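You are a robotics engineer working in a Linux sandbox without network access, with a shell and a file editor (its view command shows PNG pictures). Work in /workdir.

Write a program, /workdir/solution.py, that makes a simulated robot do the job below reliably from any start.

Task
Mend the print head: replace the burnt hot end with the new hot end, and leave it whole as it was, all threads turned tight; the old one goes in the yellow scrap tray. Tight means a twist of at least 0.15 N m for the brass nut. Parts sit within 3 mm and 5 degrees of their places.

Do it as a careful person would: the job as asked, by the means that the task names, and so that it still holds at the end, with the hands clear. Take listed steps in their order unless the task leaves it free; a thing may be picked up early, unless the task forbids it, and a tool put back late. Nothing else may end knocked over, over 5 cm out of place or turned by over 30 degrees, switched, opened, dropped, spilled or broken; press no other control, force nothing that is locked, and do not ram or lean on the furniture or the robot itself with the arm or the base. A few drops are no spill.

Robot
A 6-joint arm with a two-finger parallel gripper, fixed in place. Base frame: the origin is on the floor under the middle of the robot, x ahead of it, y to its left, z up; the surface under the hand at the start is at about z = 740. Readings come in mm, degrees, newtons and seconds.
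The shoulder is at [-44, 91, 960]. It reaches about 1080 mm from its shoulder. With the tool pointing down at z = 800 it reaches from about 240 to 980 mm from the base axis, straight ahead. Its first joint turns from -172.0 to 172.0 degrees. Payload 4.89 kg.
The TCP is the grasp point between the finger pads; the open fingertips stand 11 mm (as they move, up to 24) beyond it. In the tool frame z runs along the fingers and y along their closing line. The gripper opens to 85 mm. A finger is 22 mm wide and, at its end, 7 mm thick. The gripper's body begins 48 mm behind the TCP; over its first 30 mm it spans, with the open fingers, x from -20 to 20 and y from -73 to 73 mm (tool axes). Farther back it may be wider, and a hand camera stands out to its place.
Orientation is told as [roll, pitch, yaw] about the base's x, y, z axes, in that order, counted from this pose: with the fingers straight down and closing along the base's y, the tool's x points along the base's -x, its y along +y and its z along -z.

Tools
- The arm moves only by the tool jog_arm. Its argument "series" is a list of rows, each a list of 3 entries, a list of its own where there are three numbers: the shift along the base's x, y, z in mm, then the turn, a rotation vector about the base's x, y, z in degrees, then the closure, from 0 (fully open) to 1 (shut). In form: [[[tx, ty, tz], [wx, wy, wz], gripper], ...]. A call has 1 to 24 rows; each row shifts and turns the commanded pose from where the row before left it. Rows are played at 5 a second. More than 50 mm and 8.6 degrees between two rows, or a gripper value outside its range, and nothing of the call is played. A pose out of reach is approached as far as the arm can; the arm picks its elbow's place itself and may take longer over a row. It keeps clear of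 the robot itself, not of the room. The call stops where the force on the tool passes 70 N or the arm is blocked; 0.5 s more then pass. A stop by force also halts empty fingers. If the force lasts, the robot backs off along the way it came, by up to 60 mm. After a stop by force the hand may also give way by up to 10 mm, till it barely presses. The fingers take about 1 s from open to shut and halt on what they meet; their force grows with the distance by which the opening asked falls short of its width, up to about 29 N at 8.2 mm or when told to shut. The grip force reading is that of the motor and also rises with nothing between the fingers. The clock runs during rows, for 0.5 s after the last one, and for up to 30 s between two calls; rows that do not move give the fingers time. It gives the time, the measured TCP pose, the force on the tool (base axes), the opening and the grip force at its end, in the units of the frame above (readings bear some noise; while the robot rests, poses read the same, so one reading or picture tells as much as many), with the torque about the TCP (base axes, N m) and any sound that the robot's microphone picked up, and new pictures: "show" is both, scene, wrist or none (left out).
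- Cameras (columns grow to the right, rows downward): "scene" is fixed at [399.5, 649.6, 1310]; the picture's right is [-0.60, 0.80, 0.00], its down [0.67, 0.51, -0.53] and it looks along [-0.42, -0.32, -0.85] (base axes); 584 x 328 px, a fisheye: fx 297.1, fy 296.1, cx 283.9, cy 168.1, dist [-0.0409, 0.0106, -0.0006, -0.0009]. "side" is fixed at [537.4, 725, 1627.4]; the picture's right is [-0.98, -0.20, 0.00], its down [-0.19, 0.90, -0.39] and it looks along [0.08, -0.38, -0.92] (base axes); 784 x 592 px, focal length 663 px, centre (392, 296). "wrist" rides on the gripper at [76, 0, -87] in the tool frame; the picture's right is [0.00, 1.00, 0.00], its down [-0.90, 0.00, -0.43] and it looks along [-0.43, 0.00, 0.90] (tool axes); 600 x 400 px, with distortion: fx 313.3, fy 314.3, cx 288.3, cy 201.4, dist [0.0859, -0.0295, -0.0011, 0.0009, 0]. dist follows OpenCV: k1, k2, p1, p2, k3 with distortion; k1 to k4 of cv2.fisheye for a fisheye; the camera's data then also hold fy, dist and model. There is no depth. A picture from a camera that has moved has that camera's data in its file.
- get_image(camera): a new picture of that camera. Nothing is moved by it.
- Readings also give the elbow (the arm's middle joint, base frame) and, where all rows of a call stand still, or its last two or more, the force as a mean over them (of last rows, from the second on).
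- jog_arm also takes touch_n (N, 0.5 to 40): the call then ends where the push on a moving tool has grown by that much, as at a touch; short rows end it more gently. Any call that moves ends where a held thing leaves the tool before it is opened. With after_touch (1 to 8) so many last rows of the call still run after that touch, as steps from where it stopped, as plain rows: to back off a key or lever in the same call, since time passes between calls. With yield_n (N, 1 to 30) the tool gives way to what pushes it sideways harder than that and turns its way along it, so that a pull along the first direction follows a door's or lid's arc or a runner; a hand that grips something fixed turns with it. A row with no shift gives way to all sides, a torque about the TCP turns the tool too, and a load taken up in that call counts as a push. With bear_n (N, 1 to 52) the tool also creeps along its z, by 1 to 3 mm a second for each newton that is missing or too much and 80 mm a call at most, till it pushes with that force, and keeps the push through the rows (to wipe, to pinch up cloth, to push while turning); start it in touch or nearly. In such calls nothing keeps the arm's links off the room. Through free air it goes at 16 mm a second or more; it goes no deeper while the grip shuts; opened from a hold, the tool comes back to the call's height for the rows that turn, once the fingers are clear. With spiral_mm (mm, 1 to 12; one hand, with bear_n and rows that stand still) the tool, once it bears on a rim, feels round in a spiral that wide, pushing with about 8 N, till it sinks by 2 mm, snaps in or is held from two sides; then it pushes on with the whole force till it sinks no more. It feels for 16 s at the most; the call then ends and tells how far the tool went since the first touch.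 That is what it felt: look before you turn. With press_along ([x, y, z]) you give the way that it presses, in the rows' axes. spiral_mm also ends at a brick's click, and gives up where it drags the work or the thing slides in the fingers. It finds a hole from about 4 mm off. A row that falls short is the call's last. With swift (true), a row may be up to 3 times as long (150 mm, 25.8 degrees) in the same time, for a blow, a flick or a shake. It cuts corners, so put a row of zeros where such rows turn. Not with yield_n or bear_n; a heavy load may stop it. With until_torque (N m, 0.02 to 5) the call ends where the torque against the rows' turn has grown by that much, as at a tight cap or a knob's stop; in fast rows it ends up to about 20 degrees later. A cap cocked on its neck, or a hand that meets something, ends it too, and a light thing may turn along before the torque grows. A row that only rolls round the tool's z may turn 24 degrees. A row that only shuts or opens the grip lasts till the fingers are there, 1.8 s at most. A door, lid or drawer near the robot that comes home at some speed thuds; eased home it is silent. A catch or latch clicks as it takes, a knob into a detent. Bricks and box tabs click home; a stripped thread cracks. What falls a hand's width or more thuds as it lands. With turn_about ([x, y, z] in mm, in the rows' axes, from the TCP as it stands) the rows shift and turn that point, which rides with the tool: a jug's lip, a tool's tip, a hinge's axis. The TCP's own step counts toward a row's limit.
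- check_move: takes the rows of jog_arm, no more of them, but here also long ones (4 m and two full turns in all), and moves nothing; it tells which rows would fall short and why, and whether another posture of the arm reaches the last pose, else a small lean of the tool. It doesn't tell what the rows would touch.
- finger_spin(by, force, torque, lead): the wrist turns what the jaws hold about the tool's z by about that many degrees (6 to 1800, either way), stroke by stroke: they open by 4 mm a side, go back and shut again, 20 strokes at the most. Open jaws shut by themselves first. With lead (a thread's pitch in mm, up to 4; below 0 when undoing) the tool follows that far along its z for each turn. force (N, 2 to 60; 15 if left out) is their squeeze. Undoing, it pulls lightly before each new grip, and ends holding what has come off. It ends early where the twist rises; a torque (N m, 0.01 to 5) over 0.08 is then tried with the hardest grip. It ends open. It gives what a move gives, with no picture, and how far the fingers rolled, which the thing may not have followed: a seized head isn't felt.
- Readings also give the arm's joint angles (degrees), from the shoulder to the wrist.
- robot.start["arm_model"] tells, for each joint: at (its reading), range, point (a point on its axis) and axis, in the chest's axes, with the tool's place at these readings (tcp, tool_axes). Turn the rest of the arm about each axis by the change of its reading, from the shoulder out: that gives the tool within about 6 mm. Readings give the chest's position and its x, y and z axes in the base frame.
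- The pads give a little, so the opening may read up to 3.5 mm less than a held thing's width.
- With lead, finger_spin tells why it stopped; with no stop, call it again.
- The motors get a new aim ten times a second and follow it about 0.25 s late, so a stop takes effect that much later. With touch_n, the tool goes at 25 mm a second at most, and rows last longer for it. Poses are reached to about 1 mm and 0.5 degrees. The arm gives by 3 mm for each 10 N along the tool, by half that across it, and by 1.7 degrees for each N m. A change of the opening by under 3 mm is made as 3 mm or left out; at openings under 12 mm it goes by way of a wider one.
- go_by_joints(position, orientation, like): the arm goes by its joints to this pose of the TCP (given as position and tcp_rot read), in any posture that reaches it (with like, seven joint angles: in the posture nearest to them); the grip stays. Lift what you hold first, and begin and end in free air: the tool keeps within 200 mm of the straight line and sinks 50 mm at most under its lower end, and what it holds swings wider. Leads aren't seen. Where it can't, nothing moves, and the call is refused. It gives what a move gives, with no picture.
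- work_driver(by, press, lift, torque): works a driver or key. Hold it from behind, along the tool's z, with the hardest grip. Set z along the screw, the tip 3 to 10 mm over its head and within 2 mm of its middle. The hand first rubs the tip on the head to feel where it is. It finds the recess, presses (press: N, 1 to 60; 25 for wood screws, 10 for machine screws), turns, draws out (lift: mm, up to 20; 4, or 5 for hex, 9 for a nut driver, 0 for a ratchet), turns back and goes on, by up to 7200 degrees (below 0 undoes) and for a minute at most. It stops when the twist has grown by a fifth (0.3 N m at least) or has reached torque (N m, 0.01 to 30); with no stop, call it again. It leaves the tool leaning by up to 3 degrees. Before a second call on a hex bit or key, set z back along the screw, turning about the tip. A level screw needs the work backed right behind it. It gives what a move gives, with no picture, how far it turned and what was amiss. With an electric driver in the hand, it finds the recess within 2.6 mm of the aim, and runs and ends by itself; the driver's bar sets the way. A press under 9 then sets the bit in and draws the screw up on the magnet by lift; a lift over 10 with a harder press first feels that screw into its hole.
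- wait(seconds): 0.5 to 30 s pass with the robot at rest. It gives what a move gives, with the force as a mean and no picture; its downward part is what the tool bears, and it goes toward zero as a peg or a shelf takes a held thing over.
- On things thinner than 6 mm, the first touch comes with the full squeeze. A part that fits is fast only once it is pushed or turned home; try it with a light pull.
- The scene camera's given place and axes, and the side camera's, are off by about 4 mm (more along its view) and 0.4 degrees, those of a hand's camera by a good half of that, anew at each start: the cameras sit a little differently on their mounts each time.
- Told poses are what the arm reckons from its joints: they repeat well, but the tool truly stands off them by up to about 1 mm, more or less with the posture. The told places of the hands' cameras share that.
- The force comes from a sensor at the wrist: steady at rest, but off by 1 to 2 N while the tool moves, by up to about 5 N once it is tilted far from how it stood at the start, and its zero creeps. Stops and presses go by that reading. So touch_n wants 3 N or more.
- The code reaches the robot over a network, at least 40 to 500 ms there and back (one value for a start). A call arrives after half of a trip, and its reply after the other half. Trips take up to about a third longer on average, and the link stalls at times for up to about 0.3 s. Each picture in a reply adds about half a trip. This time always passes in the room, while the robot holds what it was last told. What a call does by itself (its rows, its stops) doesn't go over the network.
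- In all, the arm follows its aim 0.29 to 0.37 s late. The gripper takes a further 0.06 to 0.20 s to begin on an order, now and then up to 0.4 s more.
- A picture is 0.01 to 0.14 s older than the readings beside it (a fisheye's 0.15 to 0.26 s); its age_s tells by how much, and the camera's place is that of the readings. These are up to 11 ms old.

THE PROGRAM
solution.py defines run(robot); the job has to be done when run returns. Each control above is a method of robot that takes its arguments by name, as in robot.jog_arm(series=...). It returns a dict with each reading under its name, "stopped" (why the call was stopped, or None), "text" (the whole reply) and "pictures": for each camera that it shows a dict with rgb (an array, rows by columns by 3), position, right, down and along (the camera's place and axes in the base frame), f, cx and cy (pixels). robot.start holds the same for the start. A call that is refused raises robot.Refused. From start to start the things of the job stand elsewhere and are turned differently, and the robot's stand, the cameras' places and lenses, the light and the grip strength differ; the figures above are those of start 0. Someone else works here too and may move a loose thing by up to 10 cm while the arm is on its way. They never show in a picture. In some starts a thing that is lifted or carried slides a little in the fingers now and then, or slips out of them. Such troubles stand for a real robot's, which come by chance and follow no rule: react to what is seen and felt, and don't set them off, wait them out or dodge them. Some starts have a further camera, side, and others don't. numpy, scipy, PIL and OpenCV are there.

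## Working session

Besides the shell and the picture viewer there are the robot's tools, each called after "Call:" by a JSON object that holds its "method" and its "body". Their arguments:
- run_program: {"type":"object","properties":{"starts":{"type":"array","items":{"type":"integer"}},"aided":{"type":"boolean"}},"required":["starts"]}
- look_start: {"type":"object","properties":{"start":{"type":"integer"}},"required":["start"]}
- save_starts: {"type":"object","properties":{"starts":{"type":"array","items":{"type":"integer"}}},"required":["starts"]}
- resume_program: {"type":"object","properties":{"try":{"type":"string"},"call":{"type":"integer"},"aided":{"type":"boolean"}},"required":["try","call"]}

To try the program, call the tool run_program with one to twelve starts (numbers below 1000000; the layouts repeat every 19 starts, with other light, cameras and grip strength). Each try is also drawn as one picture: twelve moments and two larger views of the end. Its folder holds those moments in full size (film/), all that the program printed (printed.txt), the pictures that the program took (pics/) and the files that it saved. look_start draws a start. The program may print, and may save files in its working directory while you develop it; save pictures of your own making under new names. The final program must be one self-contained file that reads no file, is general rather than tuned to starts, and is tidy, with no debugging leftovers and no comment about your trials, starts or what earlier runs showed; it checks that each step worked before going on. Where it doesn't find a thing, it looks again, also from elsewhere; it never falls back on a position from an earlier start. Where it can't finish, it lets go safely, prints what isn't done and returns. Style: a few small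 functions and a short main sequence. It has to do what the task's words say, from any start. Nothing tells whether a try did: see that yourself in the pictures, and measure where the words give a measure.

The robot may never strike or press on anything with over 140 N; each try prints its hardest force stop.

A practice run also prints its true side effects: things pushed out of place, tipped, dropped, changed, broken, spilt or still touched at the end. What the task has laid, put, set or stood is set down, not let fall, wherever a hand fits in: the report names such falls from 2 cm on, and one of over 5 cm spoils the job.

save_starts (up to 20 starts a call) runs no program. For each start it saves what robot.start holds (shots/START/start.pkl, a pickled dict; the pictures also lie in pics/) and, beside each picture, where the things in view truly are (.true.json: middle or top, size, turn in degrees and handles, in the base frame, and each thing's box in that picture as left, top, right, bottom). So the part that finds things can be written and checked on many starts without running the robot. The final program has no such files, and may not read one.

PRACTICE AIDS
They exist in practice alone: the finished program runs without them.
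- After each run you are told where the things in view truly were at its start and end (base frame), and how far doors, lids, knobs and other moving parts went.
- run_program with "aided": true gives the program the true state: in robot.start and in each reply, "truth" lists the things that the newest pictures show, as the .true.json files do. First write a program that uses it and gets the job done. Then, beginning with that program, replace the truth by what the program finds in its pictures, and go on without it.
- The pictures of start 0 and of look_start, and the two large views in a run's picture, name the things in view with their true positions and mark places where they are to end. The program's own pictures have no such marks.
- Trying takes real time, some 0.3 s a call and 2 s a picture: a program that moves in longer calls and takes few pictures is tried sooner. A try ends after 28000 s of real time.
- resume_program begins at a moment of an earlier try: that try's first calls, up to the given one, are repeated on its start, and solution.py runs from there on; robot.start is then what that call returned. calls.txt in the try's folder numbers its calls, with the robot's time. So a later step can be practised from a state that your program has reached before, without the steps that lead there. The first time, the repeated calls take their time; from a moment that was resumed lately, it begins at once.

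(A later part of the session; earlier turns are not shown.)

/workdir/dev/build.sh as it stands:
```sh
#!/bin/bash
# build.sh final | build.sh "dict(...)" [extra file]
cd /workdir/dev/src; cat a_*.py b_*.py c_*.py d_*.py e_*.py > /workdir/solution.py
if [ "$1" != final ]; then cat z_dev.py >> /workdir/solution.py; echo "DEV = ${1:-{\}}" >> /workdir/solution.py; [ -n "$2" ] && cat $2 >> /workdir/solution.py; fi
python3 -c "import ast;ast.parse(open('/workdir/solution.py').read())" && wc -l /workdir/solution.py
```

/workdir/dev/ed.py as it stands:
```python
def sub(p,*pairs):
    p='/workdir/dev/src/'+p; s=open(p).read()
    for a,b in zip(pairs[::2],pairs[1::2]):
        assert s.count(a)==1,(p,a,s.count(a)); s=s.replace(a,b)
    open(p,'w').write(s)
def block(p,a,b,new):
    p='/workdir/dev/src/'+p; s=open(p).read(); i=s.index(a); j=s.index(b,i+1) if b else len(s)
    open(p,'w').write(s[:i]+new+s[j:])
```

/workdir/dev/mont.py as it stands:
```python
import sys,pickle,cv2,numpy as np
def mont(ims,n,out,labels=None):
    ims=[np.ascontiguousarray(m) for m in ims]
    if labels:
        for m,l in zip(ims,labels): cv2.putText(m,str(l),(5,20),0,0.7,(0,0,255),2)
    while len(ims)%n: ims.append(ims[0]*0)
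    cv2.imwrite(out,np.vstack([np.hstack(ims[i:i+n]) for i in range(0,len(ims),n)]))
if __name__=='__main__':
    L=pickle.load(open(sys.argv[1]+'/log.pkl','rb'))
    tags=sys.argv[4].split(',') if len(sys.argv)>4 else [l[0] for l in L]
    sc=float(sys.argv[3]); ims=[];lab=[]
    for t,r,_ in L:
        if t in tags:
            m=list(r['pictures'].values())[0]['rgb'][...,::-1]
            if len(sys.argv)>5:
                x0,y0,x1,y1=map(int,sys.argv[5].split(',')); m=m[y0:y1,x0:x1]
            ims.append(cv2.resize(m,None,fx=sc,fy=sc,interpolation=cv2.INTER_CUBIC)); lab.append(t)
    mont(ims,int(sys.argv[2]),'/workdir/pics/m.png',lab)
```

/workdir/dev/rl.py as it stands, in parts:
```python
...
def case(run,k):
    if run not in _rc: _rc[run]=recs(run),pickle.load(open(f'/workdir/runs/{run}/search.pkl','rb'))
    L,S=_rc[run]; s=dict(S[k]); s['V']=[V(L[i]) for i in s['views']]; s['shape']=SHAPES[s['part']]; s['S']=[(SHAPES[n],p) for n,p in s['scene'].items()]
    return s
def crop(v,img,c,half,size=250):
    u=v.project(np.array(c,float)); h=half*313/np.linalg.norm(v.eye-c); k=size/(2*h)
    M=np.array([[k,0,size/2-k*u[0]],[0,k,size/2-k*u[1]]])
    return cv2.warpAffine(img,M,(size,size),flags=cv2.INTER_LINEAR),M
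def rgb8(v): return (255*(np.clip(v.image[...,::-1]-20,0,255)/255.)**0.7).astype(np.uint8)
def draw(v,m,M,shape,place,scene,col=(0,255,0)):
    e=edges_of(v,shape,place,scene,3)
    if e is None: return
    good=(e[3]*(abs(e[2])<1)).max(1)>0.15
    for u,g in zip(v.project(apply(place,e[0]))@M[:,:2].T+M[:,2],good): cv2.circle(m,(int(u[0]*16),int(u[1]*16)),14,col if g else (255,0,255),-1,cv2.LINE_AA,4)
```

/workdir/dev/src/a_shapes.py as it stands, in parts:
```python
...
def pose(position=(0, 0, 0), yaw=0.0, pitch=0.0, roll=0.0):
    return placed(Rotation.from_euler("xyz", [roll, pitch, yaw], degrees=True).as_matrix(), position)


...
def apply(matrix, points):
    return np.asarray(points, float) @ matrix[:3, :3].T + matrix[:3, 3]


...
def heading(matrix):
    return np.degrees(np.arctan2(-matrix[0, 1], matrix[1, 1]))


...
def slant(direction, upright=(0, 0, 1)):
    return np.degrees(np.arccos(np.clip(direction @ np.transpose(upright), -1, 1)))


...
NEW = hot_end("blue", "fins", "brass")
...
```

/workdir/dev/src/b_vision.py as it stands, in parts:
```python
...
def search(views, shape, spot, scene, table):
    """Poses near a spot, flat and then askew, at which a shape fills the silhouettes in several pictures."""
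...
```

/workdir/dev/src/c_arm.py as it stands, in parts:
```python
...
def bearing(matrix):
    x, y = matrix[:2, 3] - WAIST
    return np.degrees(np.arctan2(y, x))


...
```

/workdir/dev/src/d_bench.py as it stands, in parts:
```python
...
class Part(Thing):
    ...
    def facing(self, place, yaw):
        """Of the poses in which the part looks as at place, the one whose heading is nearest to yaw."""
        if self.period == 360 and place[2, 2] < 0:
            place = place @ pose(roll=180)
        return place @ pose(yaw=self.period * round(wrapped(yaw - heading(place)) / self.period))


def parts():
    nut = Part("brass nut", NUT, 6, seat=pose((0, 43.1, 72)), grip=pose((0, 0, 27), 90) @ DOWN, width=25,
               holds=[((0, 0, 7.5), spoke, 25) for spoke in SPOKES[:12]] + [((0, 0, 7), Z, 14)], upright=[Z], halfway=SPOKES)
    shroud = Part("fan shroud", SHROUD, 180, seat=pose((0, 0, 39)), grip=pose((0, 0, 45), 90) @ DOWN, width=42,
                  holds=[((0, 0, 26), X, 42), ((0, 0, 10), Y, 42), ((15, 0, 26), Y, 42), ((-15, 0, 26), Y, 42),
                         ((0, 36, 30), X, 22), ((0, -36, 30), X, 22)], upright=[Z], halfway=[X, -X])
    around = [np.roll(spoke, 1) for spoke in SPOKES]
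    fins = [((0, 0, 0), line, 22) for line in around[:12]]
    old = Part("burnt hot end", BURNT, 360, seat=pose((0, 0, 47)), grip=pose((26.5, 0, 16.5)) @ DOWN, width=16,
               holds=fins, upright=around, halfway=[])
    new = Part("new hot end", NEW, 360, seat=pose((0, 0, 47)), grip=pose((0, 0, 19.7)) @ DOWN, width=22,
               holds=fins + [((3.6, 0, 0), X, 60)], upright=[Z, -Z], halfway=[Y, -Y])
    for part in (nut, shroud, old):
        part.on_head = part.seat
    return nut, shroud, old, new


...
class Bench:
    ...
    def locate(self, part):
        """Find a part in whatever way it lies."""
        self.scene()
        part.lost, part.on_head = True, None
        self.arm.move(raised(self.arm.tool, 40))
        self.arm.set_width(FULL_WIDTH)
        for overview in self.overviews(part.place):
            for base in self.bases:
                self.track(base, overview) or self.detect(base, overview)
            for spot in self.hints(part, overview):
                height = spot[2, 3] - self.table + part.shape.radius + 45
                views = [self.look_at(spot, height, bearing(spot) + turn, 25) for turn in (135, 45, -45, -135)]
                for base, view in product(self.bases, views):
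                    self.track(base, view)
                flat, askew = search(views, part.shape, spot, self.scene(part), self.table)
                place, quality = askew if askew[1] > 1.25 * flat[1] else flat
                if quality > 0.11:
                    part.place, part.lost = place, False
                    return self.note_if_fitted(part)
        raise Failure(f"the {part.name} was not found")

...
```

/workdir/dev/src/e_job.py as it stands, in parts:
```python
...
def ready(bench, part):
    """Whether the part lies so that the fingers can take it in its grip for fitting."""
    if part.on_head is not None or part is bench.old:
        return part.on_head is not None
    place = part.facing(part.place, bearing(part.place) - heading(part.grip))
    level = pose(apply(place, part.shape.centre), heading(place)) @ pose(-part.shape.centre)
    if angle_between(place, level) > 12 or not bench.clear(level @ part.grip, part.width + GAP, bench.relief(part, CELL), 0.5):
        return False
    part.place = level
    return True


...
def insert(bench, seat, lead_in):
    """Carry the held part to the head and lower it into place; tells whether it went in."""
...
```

View /workdir/pics/m.png

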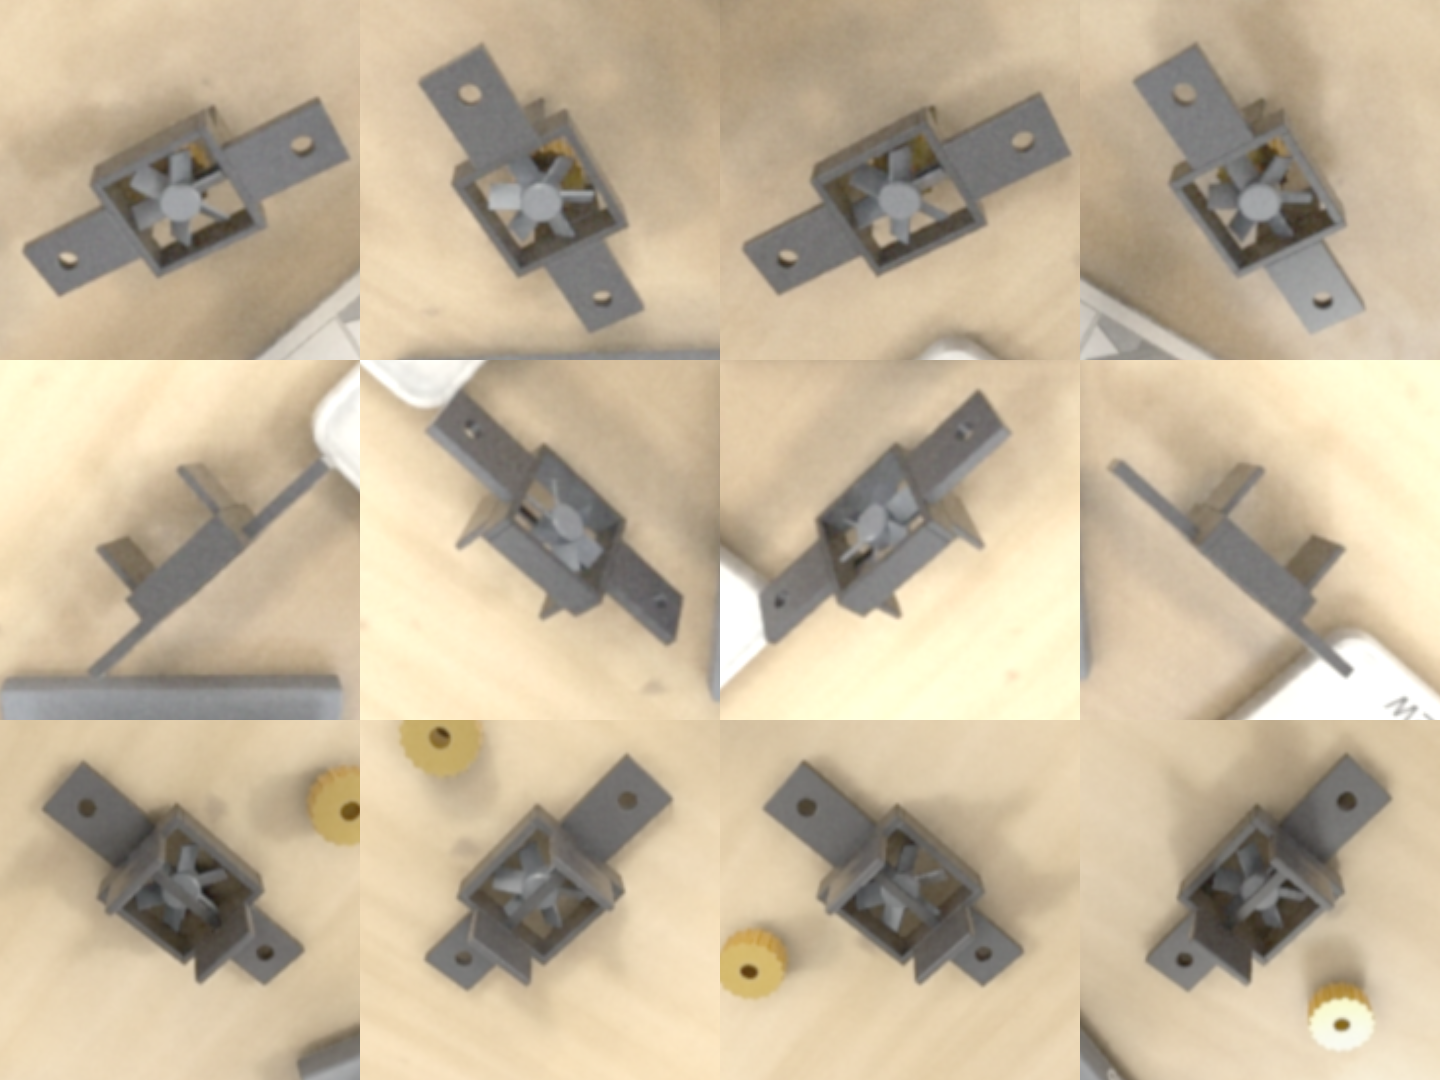

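```bash
cd /workdir; dev/ev 019_start{5,8,32,33,34,35,36}; for r in 5 8 32 36; do n=$(grep -B40 -m1 "## search" runs/019_start$r/dev.txt | grep -B6 -m1 "locate" | cut -c1-150); echo "-- $r"; echo "$n"; done
```

```text
== 019_start5
search 0 new (691.9,327.2,756.1|-124 t180) q [0.24,0.25] true yaw 60 t0 err [-1.1,1.1,1.1] 6s
== 019_start8
== 019_start32
search 0 shroud (667.2,503.8,740.4|133 t0) q [0.45,0.44] true yaw -47 t0 err [0.2,0.8,0.9] 4s
== 019_start33
== 019_start34
== 019_start35
== 019_start36
search 0 new (779.4,327.9,754.9|-129 t180) q [0.34,0.27] true yaw 51 t0 err [-0.3,-1.3,-0.1] 6s
-- 5
71 refit.grab.reach_around.seen_at.look PIC
      judge new hot end (691.4,327.4,756.5|53 t0) q 0.25 moved 0.7 true yaw 60 t0 err [-1.5, 1.3, 1.5]
72 refit.grab.reach_around.settle t335 [691.4, 327.3, 815.9] [-0.1, 0.0, 52.9] F [-0.2, 0.4, 0.9] w 35.5  
73 refit.grab.reach_around.feel t338 [691.5, 327.4, 776.7] [-0.1, 0.0, 53.4] F [-0.2, -0.4, 0.5] w 35.5  
74 refit.grab.reach_around.seen_at.look PIC
      judge new hot end (693.7,326.2,756.5|60 t0) q 0.20 moved 2.6 true yaw 60 t0 err [0.5, 0.3, 1.5]
75 refit.grab.locate t340 [691.4, 327.5, 816.8] [-0.1, 0.0, 53.4] F [0.6, -0.5, -0.1] w 35.5  
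-- 8

-- 32
      judge print head (543.9,371.2,740.3|15 t0) q 0.64 moved 0.1 true yaw 15 t0 err [0.1, 0.0, 0.4]
      judge new hot end (543.7,371.0,788.2|16 t1) q 0.30 moved 1.0 true yaw 16 t0 err [0.1, 0.0, 1.2]
94 refit.grab.reach_around.travel t408 [626.7, 543.3, 826.0] [-0.1, 0.0, 43.4] F [-0.2, -0.1, 0.0] w 36.4  
95 refit.grab.reach_around.set_width t410 [626.8, 543.1, 826.1] [-0.1, 0.0, 43.4] F [-0.1, -0.1, 0.2] w 56.4  
96 refit.grab.reach_around.seen_at.look PIC
      judge fan shroud (625.2,542.5,740.3|-46 t0) q 0.00 moved 1.5 true yaw -47 t0 err [-41.8, 39.5, 0.8]
97 refit.grab.locate t412 [626.8, 543.3, 865.8] [-0.1, 0.0, 43.4] F [0.1, -0.7, -0.2] w 56.4  
-- 36
      judge burnt hot end (485.2,598.9,755.2|55 t0) q 0.25 moved 1.0 true yaw 54 t0 err [-0.7, -0.1, 0.2]
73 refit.grab.reach_around.travel t352 [735.3, 373.2, 813.1] [0.2, -0.2, 44.8] F [-0.2, 0.2, 0.0] w 30.1  
74 refit.grab.reach_around.travel t353 [776.0, 330.2, 814.9] [0.2, -0.2, 42.8] F [-0.4, 0.4, 0.3] w 30.1  
75 refit.grab.reach_around.set_width t355 [776.0, 330.3, 814.9] [0.2, -0.2, 42.8] F [-0.8, 0.4, 0.2] w 36.0  
76 refit.grab.reach_around.seen_at.look PIC
      judge new hot end (779.3,327.7,755.2|51 t0) q 0.24 moved 3.4 true yaw 51 t0 err [-0.4, -1.5, 0.2]
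77 refit.grab.locate t356 [775.9, 330.3, 855.7] [0.2, -0.2, 42.8] F [-0.8, -0.4, 0.2] w 36.0  
```

```bash
cd /workdir/dev; python3 - <<'E'
exec(open('ed.py').read())
sub('e_job.py','''    place = part.facing(part.place, bearing(part.place) - heading(part.grip))
''','''    place = part.facing(part.place, bearing(part.place) - heading(part.grip) if part is bench.nut else heading(part.place))
''')
sub('d_bench.py','part.place, part.lost = place, False','part.place, part.lost = part.facing(place, heading(part.place)), False',
'"new hot end", NEW, 360, seat=pose((0, 0, 47))','"new hot end", NEW, 360, seat=pose((-0.6, 0, 47))')
E
./build.sh "dict(drop=0.6, most=1, parts='brass fan burnt new', seed=1)"
```

```text
1381 /workdir/solution.py
```

Call:
{"method": "run_program", "body": {"starts": [0,1,2,3,4,7], "aided": true}}

```text
start 0: the program ran to its end; ended at 898 s after 282 calls; force stops 0; side effects: none; picture: runs/020_start0/film.png
truly, at the start (base frame, mm): spare print head middle [563.0, 331.0, 780.0], turned 109.0 degrees; new hot end middle [740.0, 220.0, 755.0], turned 137.0 degrees; fan shroud middle [575.0, 334.0, 795.0], turned 109.0 degrees; brass nut middle [561.0, 375.0, 819.0], turned 109.0 degrees; burnt hot end middle [578.0, 336.0, 787.0], turned 109.0 degrees; yellow scrap tray top [472.0, 534.0, 744.0], turned 130.0 degrees; yellow scrap tray middle [472.0, 534.0, 752.0], turned 130.0 degrees; yellow t-shirt middle [266.0, 693.0, 771.0], its own corners (two of the hem, then the upper outer ends) [[223.0, 689.0, 742.0], [272.0, 723.0, 741.0], [305.0, 777.0, 741.0], [259.0, 634.0, 741.0]], the middle of its top edge [317.0, 722.0, 762.0], 20% lying open; leaflet middle [398.0, 182.0, 873.0], turned 136.0 degrees
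truly, at the end (base frame, mm): spare print head middle [563.0, 331.0, 780.0], turned 109.0 degrees; new hot end middle [579.0, 336.0, 787.0], turned 108.0 degrees; fan shroud middle [575.0, 334.0, 795.0], turned 108.0 degrees; brass nut middle [561.0, 375.0, 819.0], turned 89.0 degrees; burnt hot end middle [474.0, 533.0, 755.0], turned -38.0 degrees; yellow scrap tray top [472.0, 534.0, 744.0], turned 130.0 degrees; leaflet middle [398.0, 182.0, 873.0], turned 136.0 degrees; yellow scrap tray middle [472.0, 534.0, 752.0], turned 130.0 degrees; spares tray middle [746.0, 226.0, 746.0], turned 137.0 degrees
t 898 cpu 54 pics 69 drop@40 drop@79 drop@123 drop@177 drop@239

start 1: the program ran to its end; ended at 1254 s after 386 calls; force stops 0; side effects: none; picture: runs/020_start1/film.png
truly, at the start (base frame, mm): spare print head middle [533.0, 478.0, 780.0], turned 152.0 degrees; new hot end middle [670.0, 374.0, 755.0], turned 134.0 degrees; fan shroud middle [539.0, 488.0, 795.0], turned 152.0 degrees; brass nut middle [501.0, 509.0, 819.0], turned 152.0 degrees; burnt hot end middle [540.0, 492.0, 787.0], turned 152.0 degrees; yellow scrap tray top [395.0, 664.0, 744.0], turned 118.0 degrees; leaflet middle [333.0, 310.0, 873.0], turned 138.0 degrees; spares tray middle [676.0, 379.0, 746.0], turned 134.0 degrees
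truly, at the end (base frame, mm): spare print head middle [533.0, 478.0, 780.0], turned 152.0 degrees; new hot end middle [541.0, 492.0, 787.0], turned 151.0 degrees; fan shroud middle [538.0, 488.0, 795.0], turned -28.0 degrees; brass nut middle [500.0, 509.0, 819.0], turned -18.0 degrees; burnt hot end middle [394.0, 667.0, 755.0], turned -26.0 degrees; yellow scrap tray top [395.0, 665.0, 744.0], turned 118.0 degrees; yellow scrap tray middle [395.0, 665.0, 752.0], turned 118.0 degrees; leaflet middle [333.0, 310.0, 873.0], turned 138.0 degrees; spares tray middle [676.0, 380.0, 746.0], turned 133.0 degrees
t 1254 cpu 110 pics 89 drop@39 drop@108 drop@176 drop@321

start 2: the program ran to its end; ended at 1096 s after 383 calls; force stops 0; side effects: none; picture: runs/020_start2/film.png
truly, at the start (base frame, mm): spare print head middle [584.0, 551.0, 780.0], turned 175.0 degrees; new hot end middle [734.0, 400.0, 755.0], turned 130.0 degrees; fan shroud middle [585.0, 563.0, 795.0], turned 175.0 degrees; brass nut middle [542.0, 567.0, 819.0], turned 175.0 degrees; burnt hot end middle [586.0, 567.0, 787.0], turned 175.0 degrees; yellow scrap tray top [432.0, 703.0, 744.0], turned 144.0 degrees; yellow t-shirt middle [231.0, 870.0, 771.0], its own corners (two of the hem, then the upper outer ends) [[188.0, 866.0, 742.0], [236.0, 900.0, 741.0], [269.0, 954.0, 741.0], [223.0, 810.0, 741.0]], the middle of its top edge [282.0, 898.0, 762.0], 20% lying open
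truly, at the end (base frame, mm): spare print head middle [584.0, 551.0, 780.0], turned 175.0 degrees; new hot end middle [586.0, 567.0, 787.0], turned 175.0 degrees; fan shroud middle [573.0, 393.0, 756.0], turned -142.0 degrees; brass nut middle [777.0, 233.0, 747.0], turned 10.0 degrees; burnt hot end middle [433.0, 704.0, 755.0], turned 153.0 degrees; yellow scrap tray top [432.0, 703.0, 744.0], turned 144.0 degrees; leaflet middle [391.0, 328.0, 873.0], turned 133.0 degrees; spares tray middle [740.0, 405.0, 746.0], turned 130.0 degrees; yellow scrap tray middle [432.0, 703.0, 752.0], turned 144.0 degrees
The print head is not mended: the fan shroud is not fitted
t 1096 cpu 89 pics 84 drop@44 drop@87 drop@139 drop@201

start 3: the program ran to its end; ended at 378 s after 84 calls; force stops 0; side effects: none; picture: runs/020_start3/film.png
truly, at the start (base frame, mm): spare print head middle [615.0, 417.0, 780.0], turned 112.0 degrees; new hot end middle [780.0, 335.0, 755.0], turned 139.0 degrees; fan shroud middle [626.0, 422.0, 795.0], turned 112.0 degrees; brass nut middle [610.0, 462.0, 819.0], turned 112.0 degrees; burnt hot end middle [630.0, 423.0, 787.0], turned 112.0 degrees; yellow scrap tray top [492.0, 603.0, 744.0], turned 137.0 degrees; leaflet middle [417.0, 280.0, 873.0], turned 135.0 degrees; yellow scrap tray middle [492.0, 603.0, 752.0], turned 137.0 degrees; spares tray middle [785.0, 341.0, 746.0], turned 139.0 degrees
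truly, at the end (base frame, mm): spare print head middle [615.0, 417.0, 780.0], turned 112.0 degrees; new hot end middle [780.0, 335.0, 755.0], turned 139.0 degrees; fan shroud middle [663.0, 599.0, 756.0], turned 45.0 degrees; brass nut middle [748.0, 498.0, 747.0], turned -147.0 degrees; burnt hot end middle [490.0, 550.0, 763.0], turned 163.0 degrees; yellow scrap tray top [492.0, 603.0, 744.0], turned 137.0 degrees; yellow scrap tray middle [492.0, 603.0, 752.0], turned 137.0 degrees; leaflet middle [417.0, 280.0, 873.0], turned 135.0 degrees; yellow t-shirt middle [301.0, 800.0, 771.0], its own corners (two of the hem, then the upper outer ends) [[258.0, 796.0, 742.0], [307.0, 829.0, 741.0], [340.0, 883.0, 741.0], [294.0, 740.0, 741.0]], the middle of its top edge [352.0, 828.0, 762.0], 20% lying open; spares tray middle [785.0, 341.0, 746.0], turned 139.0 degrees
The print head is not mended: the burnt hot end lies where the fingers cannot get at it
t 378 cpu 22 pics 20 drop@67

start 4: the program ran to its end; ended at 930 s after 262 calls; force stops 0; side effects: none; picture: runs/020_start4/film.png
truly, at the start (base frame, mm): spare print head middle [660.0, 444.0, 780.0], turned 141.0 degrees; new hot end middle [799.0, 340.0, 755.0], turned 129.0 degrees; fan shroud middle [668.0, 453.0, 795.0], turned 141.0 degrees; brass nut middle [635.0, 480.0, 819.0], turned 141.0 degrees; burnt hot end middle [670.0, 456.0, 787.0], turned 141.0 degrees; yellow scrap tray top [503.0, 619.0, 744.0], turned 163.0 degrees; yellow t-shirt middle [302.0, 800.0, 771.0], its own corners (two of the hem, then the upper outer ends) [[258.0, 795.0, 742.0], [307.0, 829.0, 741.0], [340.0, 883.0, 741.0], [294.0, 740.0, 741.0]], the middle of its top edge [352.0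, 828.0, 762.0], 20% lying open; leaflet middle [422.0, 273.0, 873.0], turned 131.0 degrees; yellow scrap tray middle [503.0, 619.0, 752.0], turned 163.0 degrees
truly, at the end (base frame, mm): spare print head middle [660.0, 444.0, 780.0], turned 141.0 degrees; new hot end middle [671.0, 456.0, 787.0], turned 141.0 degrees; fan shroud middle [668.0, 453.0, 795.0], turned 141.0 degrees; brass nut middle [634.0, 480.0, 819.0], turned 119.0 degrees; burnt hot end middle [503.0, 620.0, 755.0], turned 145.0 degrees; yellow scrap tray top [503.0, 619.0, 744.0], turned 163.0 degrees; yellow scrap tray middle [503.0, 619.0, 752.0], turned 163.0 degrees; spares tray middle [806.0, 345.0, 746.0], turned 129.0 degrees; leaflet middle [422.0, 273.0, 873.0], turned 131.0 degrees
t 930 cpu 45 pics 65 drop@36 drop@95 drop@141 drop@200

start 7: the program ran to its end; ended at 1037 s after 369 calls; force stops 0; side effects: none; picture: runs/020_start7/film.png
truly, at the start (base frame, mm): spare print head middle [446.0, 483.0, 780.0], turned 114.0 degrees; new hot end middle [610.0, 379.0, 755.0], turned 114.0 degrees; fan shroud middle [457.0, 488.0, 795.0], turned 114.0 degrees; brass nut middle [439.0, 527.0, 819.0], turned 114.0 degrees; burnt hot end middle [460.0, 490.0, 787.0], turned 114.0 degrees; yellow scrap tray top [355.0, 654.0, 744.0], turned 137.0 degrees; leaflet middle [267.0, 297.0, 873.0], turned 131.0 degrees; spares tray middle [618.0, 383.0, 746.0], turned 114.0 degrees
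truly, at the end (base frame, mm): spare print head middle [446.0, 483.0, 780.0], turned 114.0 degrees; new hot end middle [460.0, 490.0, 787.0], turned -65.0 degrees; fan shroud middle [542.0, 649.0, 756.0], turned -127.0 degrees; brass nut middle [595.0, 554.0, 747.0], turned -144.0 degrees; burnt hot end middle [355.0, 653.0, 755.0], turned 155.0 degrees; yellow scrap tray top [355.0, 654.0, 744.0], turned 137.0 degrees; yellow scrap tray middle [355.0, 654.0, 752.0], turned 137.0 degrees; spares tray middle [618.0, 383.0, 746.0], turned 114.0 degrees
The print head is not mended: the fan shroud is not fitted
t 1037 cpu 92 pics 84 drop@53 drop@113 spiral new drop@182 slip@232
```

```bash
cd /workdir; dev/ev 020_start{1,2,3,7} | cut -c1-125
```

```text
== 020_start1
39DROP ('nut','put_aside') [574.1,589.7,801.4] 0.0
search 0 nut (553.1,567.6,739.8|31 t0) q [0.51,0.43] true yaw 11 t0 err [0.1,1.6,-0.2] 4s
grasp nut w 25 39.0 tilt 0 cost 0 up [0,0,1] laytilt 0 1s
search 1 nut (617.6,621.5,740.0|82 t0) q [0.6,0.61] true yaw -186 t0 err [-0.4,1.5,0] 3s
108DROP ('burnt','scrap') [482.9,564.5,836.9] 0.0
search 2 burnt (450.3,594.7,750.8|148 t180) q [0.41,0.41] true yaw -212 t180 err [-0.6,1.7,-0.2] 4s
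grasp burnt w 22 36.0 tilt 0 cost 0 up [0,0,1] laytilt 0 0s
search 3 burnt (391.9,665.2,755.6|-116 t180) q [0.19,0.19] true yaw -116 t180 err [-0.5,1.4,0.6] 5s
search 4 new (710.8,374.3,754.8|-143 t180) q [0.38,0.37] true yaw 37 t0 err [-0.3,1.5,-0.2] 6s
grasp new w 22 36.0 tilt 15 cost 23 up [0,0,1] laytilt 15 4s
176DROP ('new','refit') [639,509.8,814.5] 0.0
search 5 new (670.6,425.1,754.7|-28 t90) q [0.33,0.35] true yaw -121 t114 err [-0.8,1.3,-0.3] 8s
grasp new w 22 36.0 tilt 15 cost 222 up [0,-1,0] laytilt 15 2s
search 6 new (549.9,691,750.3|91 t90) q [0.17,0.19] true yaw -126 t108 err [0,0.9,-0.7] 6s
grasp new w 60 74.0 tilt 45 cost 30 up [0,0,-1] laytilt 45 1s
search 7 new (556.9,691.1,750.9|-139 t0) q [0.23,0.24] true yaw -139 t0 err [0.2,1.8,-0.1] 6s
grasp new w 22 36.0 tilt 0 cost 0 up [0,0,1] laytilt 0 1s
search 8 new (553.6,695.4,750.8|-126 t0) q [0.24,0.24] true yaw -126 t0 err [-0.5,1.5,-0.2] 6s
grasp new w 60 74.0 tilt 0 cost 0 up [0,0,1] laytilt 0 1s
search 9 new (555.2,689.5,750.7|144 t0) q [0.26,0.26] true yaw -216 t0 err [0.2,1.5,-0.3] 7s
321DROP ('shroud','refit') [619.8,514.3,831.4] 0.0
search 10 shroud (633.5,543.4,739.7|92 t0) q [0.46,0.46] true yaw -88 t0 err [-0.5,1.4,0.2] 4s
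== 020_start2
44DROP ('nut','put_aside') [541.9,566.8,867.6] 0.0
search 0 nut (542,566,817.9|123 t0) q [0.44,0.44] true yaw -75 t0 err [0,-1,-0.1] 6s
87DROP ('shroud','put_aside') [427.6,540,819.5] 0.0
search 1 shroud (481.6,515.8,778.3|174 t157) q [0.4,0.25] true yaw -5 t157 err [-0.1,-0.9,0.1] 4s
grasp shroud w 42 56.0 tilt 17 cost 225 up [-1,0,0] laytilt 50 0s
search 2 shroud (593.7,396.3,760.9|22 t90) q [0.39,0.39] true yaw -158 t90 err [-0.7,-0.8,-0.1] 3s
139DROP ('burnt','scrap') [587.5,588.3,815.5] 16.1
search 3 burnt (584.8,561.9,787.1|-95 t180) q [0.31,0.3] true yaw 85 t0 err [-0.9,-1.6,0.1] 4s
grasp shroud w 42 56.0 tilt 0 cost 200 up [-1,0,0] laytilt 0 1s
201DROP ('shroud','refit') [634.8,444.1,830.7] 0.0
search 4 shroud (583.4,403.2,773.0|26 t180) q [0.49,0.49] true yaw -153 t180 err [-0.6,-0.8,0.5] 3s
grasp shroud w 42 56.0 tilt 45 cost 222 up [1,0,0] laytilt 45 0s
search 5 shroud (582.5,378,760.6|-53 t90) q [0.37,0.37] true yaw -53 t90 err [-0.4,-0.8,-0.4] 4s
grasp shroud w 42 56.0 tilt 40 cost 25 up [0,0,1] laytilt 50 0s
search 6 shroud (571.4,391.1,740.0|-173 t0) q [0.46,0.45] true yaw 7 t0 err [-0.6,-0.9,0.5] 4s
grasp shroud w 22 36.0 tilt 0 cost 0 up [0,0,1] laytilt 0 1s
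search 7 shroud (572.9,392,739.7|-53 t0) q [0.42,0.42] true yaw -53 t0 err [-0.1,-1,0.2] 4s
grasp shroud w 22 36.0 tilt 0 cost 0 up [0,0,1] laytilt 0 1s
search 8 shroud (572.4,391.5,739.7|127 t0) q [0.41,0.41] true yaw -53 t0 err [-0.6,-0.5,0.2] 4s
grasp shroud w 22 36.0 tilt 0 cost 0 up [0,0,1] laytilt 0 1s
search 9 shroud (574.9,391.4,739.8|127 t0) q [0.43,0.42] true yaw -53 t0 err [-0.1,-0.6,0.3] 4s
grasp shroud w 22 36.0 tilt 0 cost 0 up [0,0,1] laytilt 0 0s
search 10 shroud (572.1,390.9,739.8|22 t0) q [0.46,0.46] true yaw -158 t0 err [0.1,-1.1,0.3] 6s
grasp shroud w 22 36.0 tilt 0 cost 0 up [0,0,1] laytilt 0 1s
search 11 shroud (572.2,392.1,739.8|127 t0) q [0.42,0.42] true yaw -232 t0 err [-0.8,-0.9,0.3] 3s
== 020_start3
67DROP ('burnt','scrap') [479.5,584,830.5] 0.0
search 0 burnt (488.8,547.4,765.0|77 t165) q [0.14,0.1] true yaw 73 t21 err [-2,-6.1,2.7] 5s
== 020_start7
53DROP ('shroud','put_aside') [457.2,488.1,835.7] 0.0
search 0 shroud (457.8,487.5,779.5|24 t0) q [0.43,0.44] true yaw 24 t0 err [0.8,-0.5,1] 4s
113DROP ('new','refit') [572.6,402.1,806.6] 0.0
search 1 new (614.7,355,755.0|28 t90) q [0.29,0.33] true yaw 25 t74 err [-0.1,-0.4,0] 5s
grasp new w 60 74.0 tilt 55 cost 40 up [0,0,-1] laytilt 35 1s
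search 2 new (692.3,543.4,751.4|128 t180) q [0.29,0.29] true yaw -232 t180 err [0.5,-0.4,0.4] 4s
182DROP ('shroud','refit') [478.7,524.5,853.5] 0.0
search 3 shroud (500.2,558,754.1|1 t38) q [0.49,0.13] true yaw 1 t38 err [0.3,-1,0.1] 4s
grasp shroud w 42 56.0 tilt 34 cost 2 up [0,0,1] laytilt 5 1s
search 4 shroud (541.9,647.7,740.2|53 t0) q [0.43,0.41] true yaw -127 t0 err [-0.1,-0.3,0.7] 3s
SLIP shroud
search 5 shroud (563.6,511.4,773.2|9 t180) q [0.52,0.51] true yaw 9 t180 err [0.6,-0.6,0.7] 7s
grasp shroud w 42 56.0 tilt 40 cost 225 up [-1,0,0] laytilt 50 1s
search 6 shroud (556.7,639,761.5|144 t90) q [0.36,0.36] true yaw -216 t90 err [0.3,-0.3,0.5] 3s
grasp shroud w 42 56.0 tilt 45 cost 23 up [0,0,1] laytilt 45 0s
search 7 shroud (546.5,645.6,740.4|143 t0) q [0.43,0.42] true yaw -217 t0 err [0.5,-0.4,0.9] 4s
grasp shroud w 22 36.0 tilt 0 cost 0 up [0,0,1] laytilt 0 1s
search 8 shroud (543.1,647.2,740.6|143 t0) q [0.41,0.39] true yaw -217 t0 err [0.1,-0.8,1.1] 3s
grasp shroud w 42 56.0 tilt 0 cost 0 up [0,0,1] laytilt 0 0s
search 9 shroud (542.9,647.9,740.4|144 t0) q [0.41,0.39] true yaw -217 t0 err [-0.1,-1.1,0.9] 3s
grasp shroud w 22 36.0 tilt 0 cost 0 up [0,0,1] laytilt 0 0s
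search 10 shroud (542.5,648.7,740.2|-37 t0) q [0.44,0.44] true yaw -217 t0 err [0.5,-0.3,0.7] 6s
```

```bash
cd /workdir/dev; cat > t_view.py <<'E'
import sys; sys.path.insert(0,'/workdir/dev')
from rl import *
cv2.setNumThreads(1)
ims=[]
for a in sys.argv[1:]:
    run,k=a.split(':'); s=case(run.replace('_','_start'),int(k)); t=s['truth']
    out=list(search(s['V'],s['shape'],s['spot'],s['S'],s['table'])); pl=out[1][0] if out[1][1]>1.25*out[0][1] else out[0][0]; c=apply(pl,s['shape'].centre)
    print(a,[(apply(p,s['shape'].centre),round(slant(p[:3,2])),round(q,2)) for p,q in out],t and (t['centre'],t['tilt']))
    for v in s['V']:
        m,M=crop(v,rgb8(v),c,s['shape'].radius*1.3+15,260); draw(v,m,M,s['shape'],pl,s['S']); ims.append(m)
mont(ims,4,'/workdir/pics/m.png')
E
OMP_NUM_THREADS=1 python3 t_view.py 020_3:0 020_1:5 020_1:6
```

```text
020_3:0 [(array([488.46, 546.36, 764.41]), 90, np.float64(0.08)), (array([487.99, 543.96, 765.75]), 165, np.float64(0.14))] ([490.0, 550.0, 763.0], 21)
020_1:5 [(array([672.24, 428.32, 754.72]), 90, np.float64(0.33)), (array([672.18, 428.67, 754.87]), 65, np.float64(0.35))] ([673.0, 427.0, 755.0], 114)
020_1:6 [(array([552.  , 693.91, 750.28]), 90, np.float64(0.17)), (array([552.01, 693.96, 750.52]), 68, np.float64(0.19))] ([552.0, 693.0, 751.0], 108)
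```

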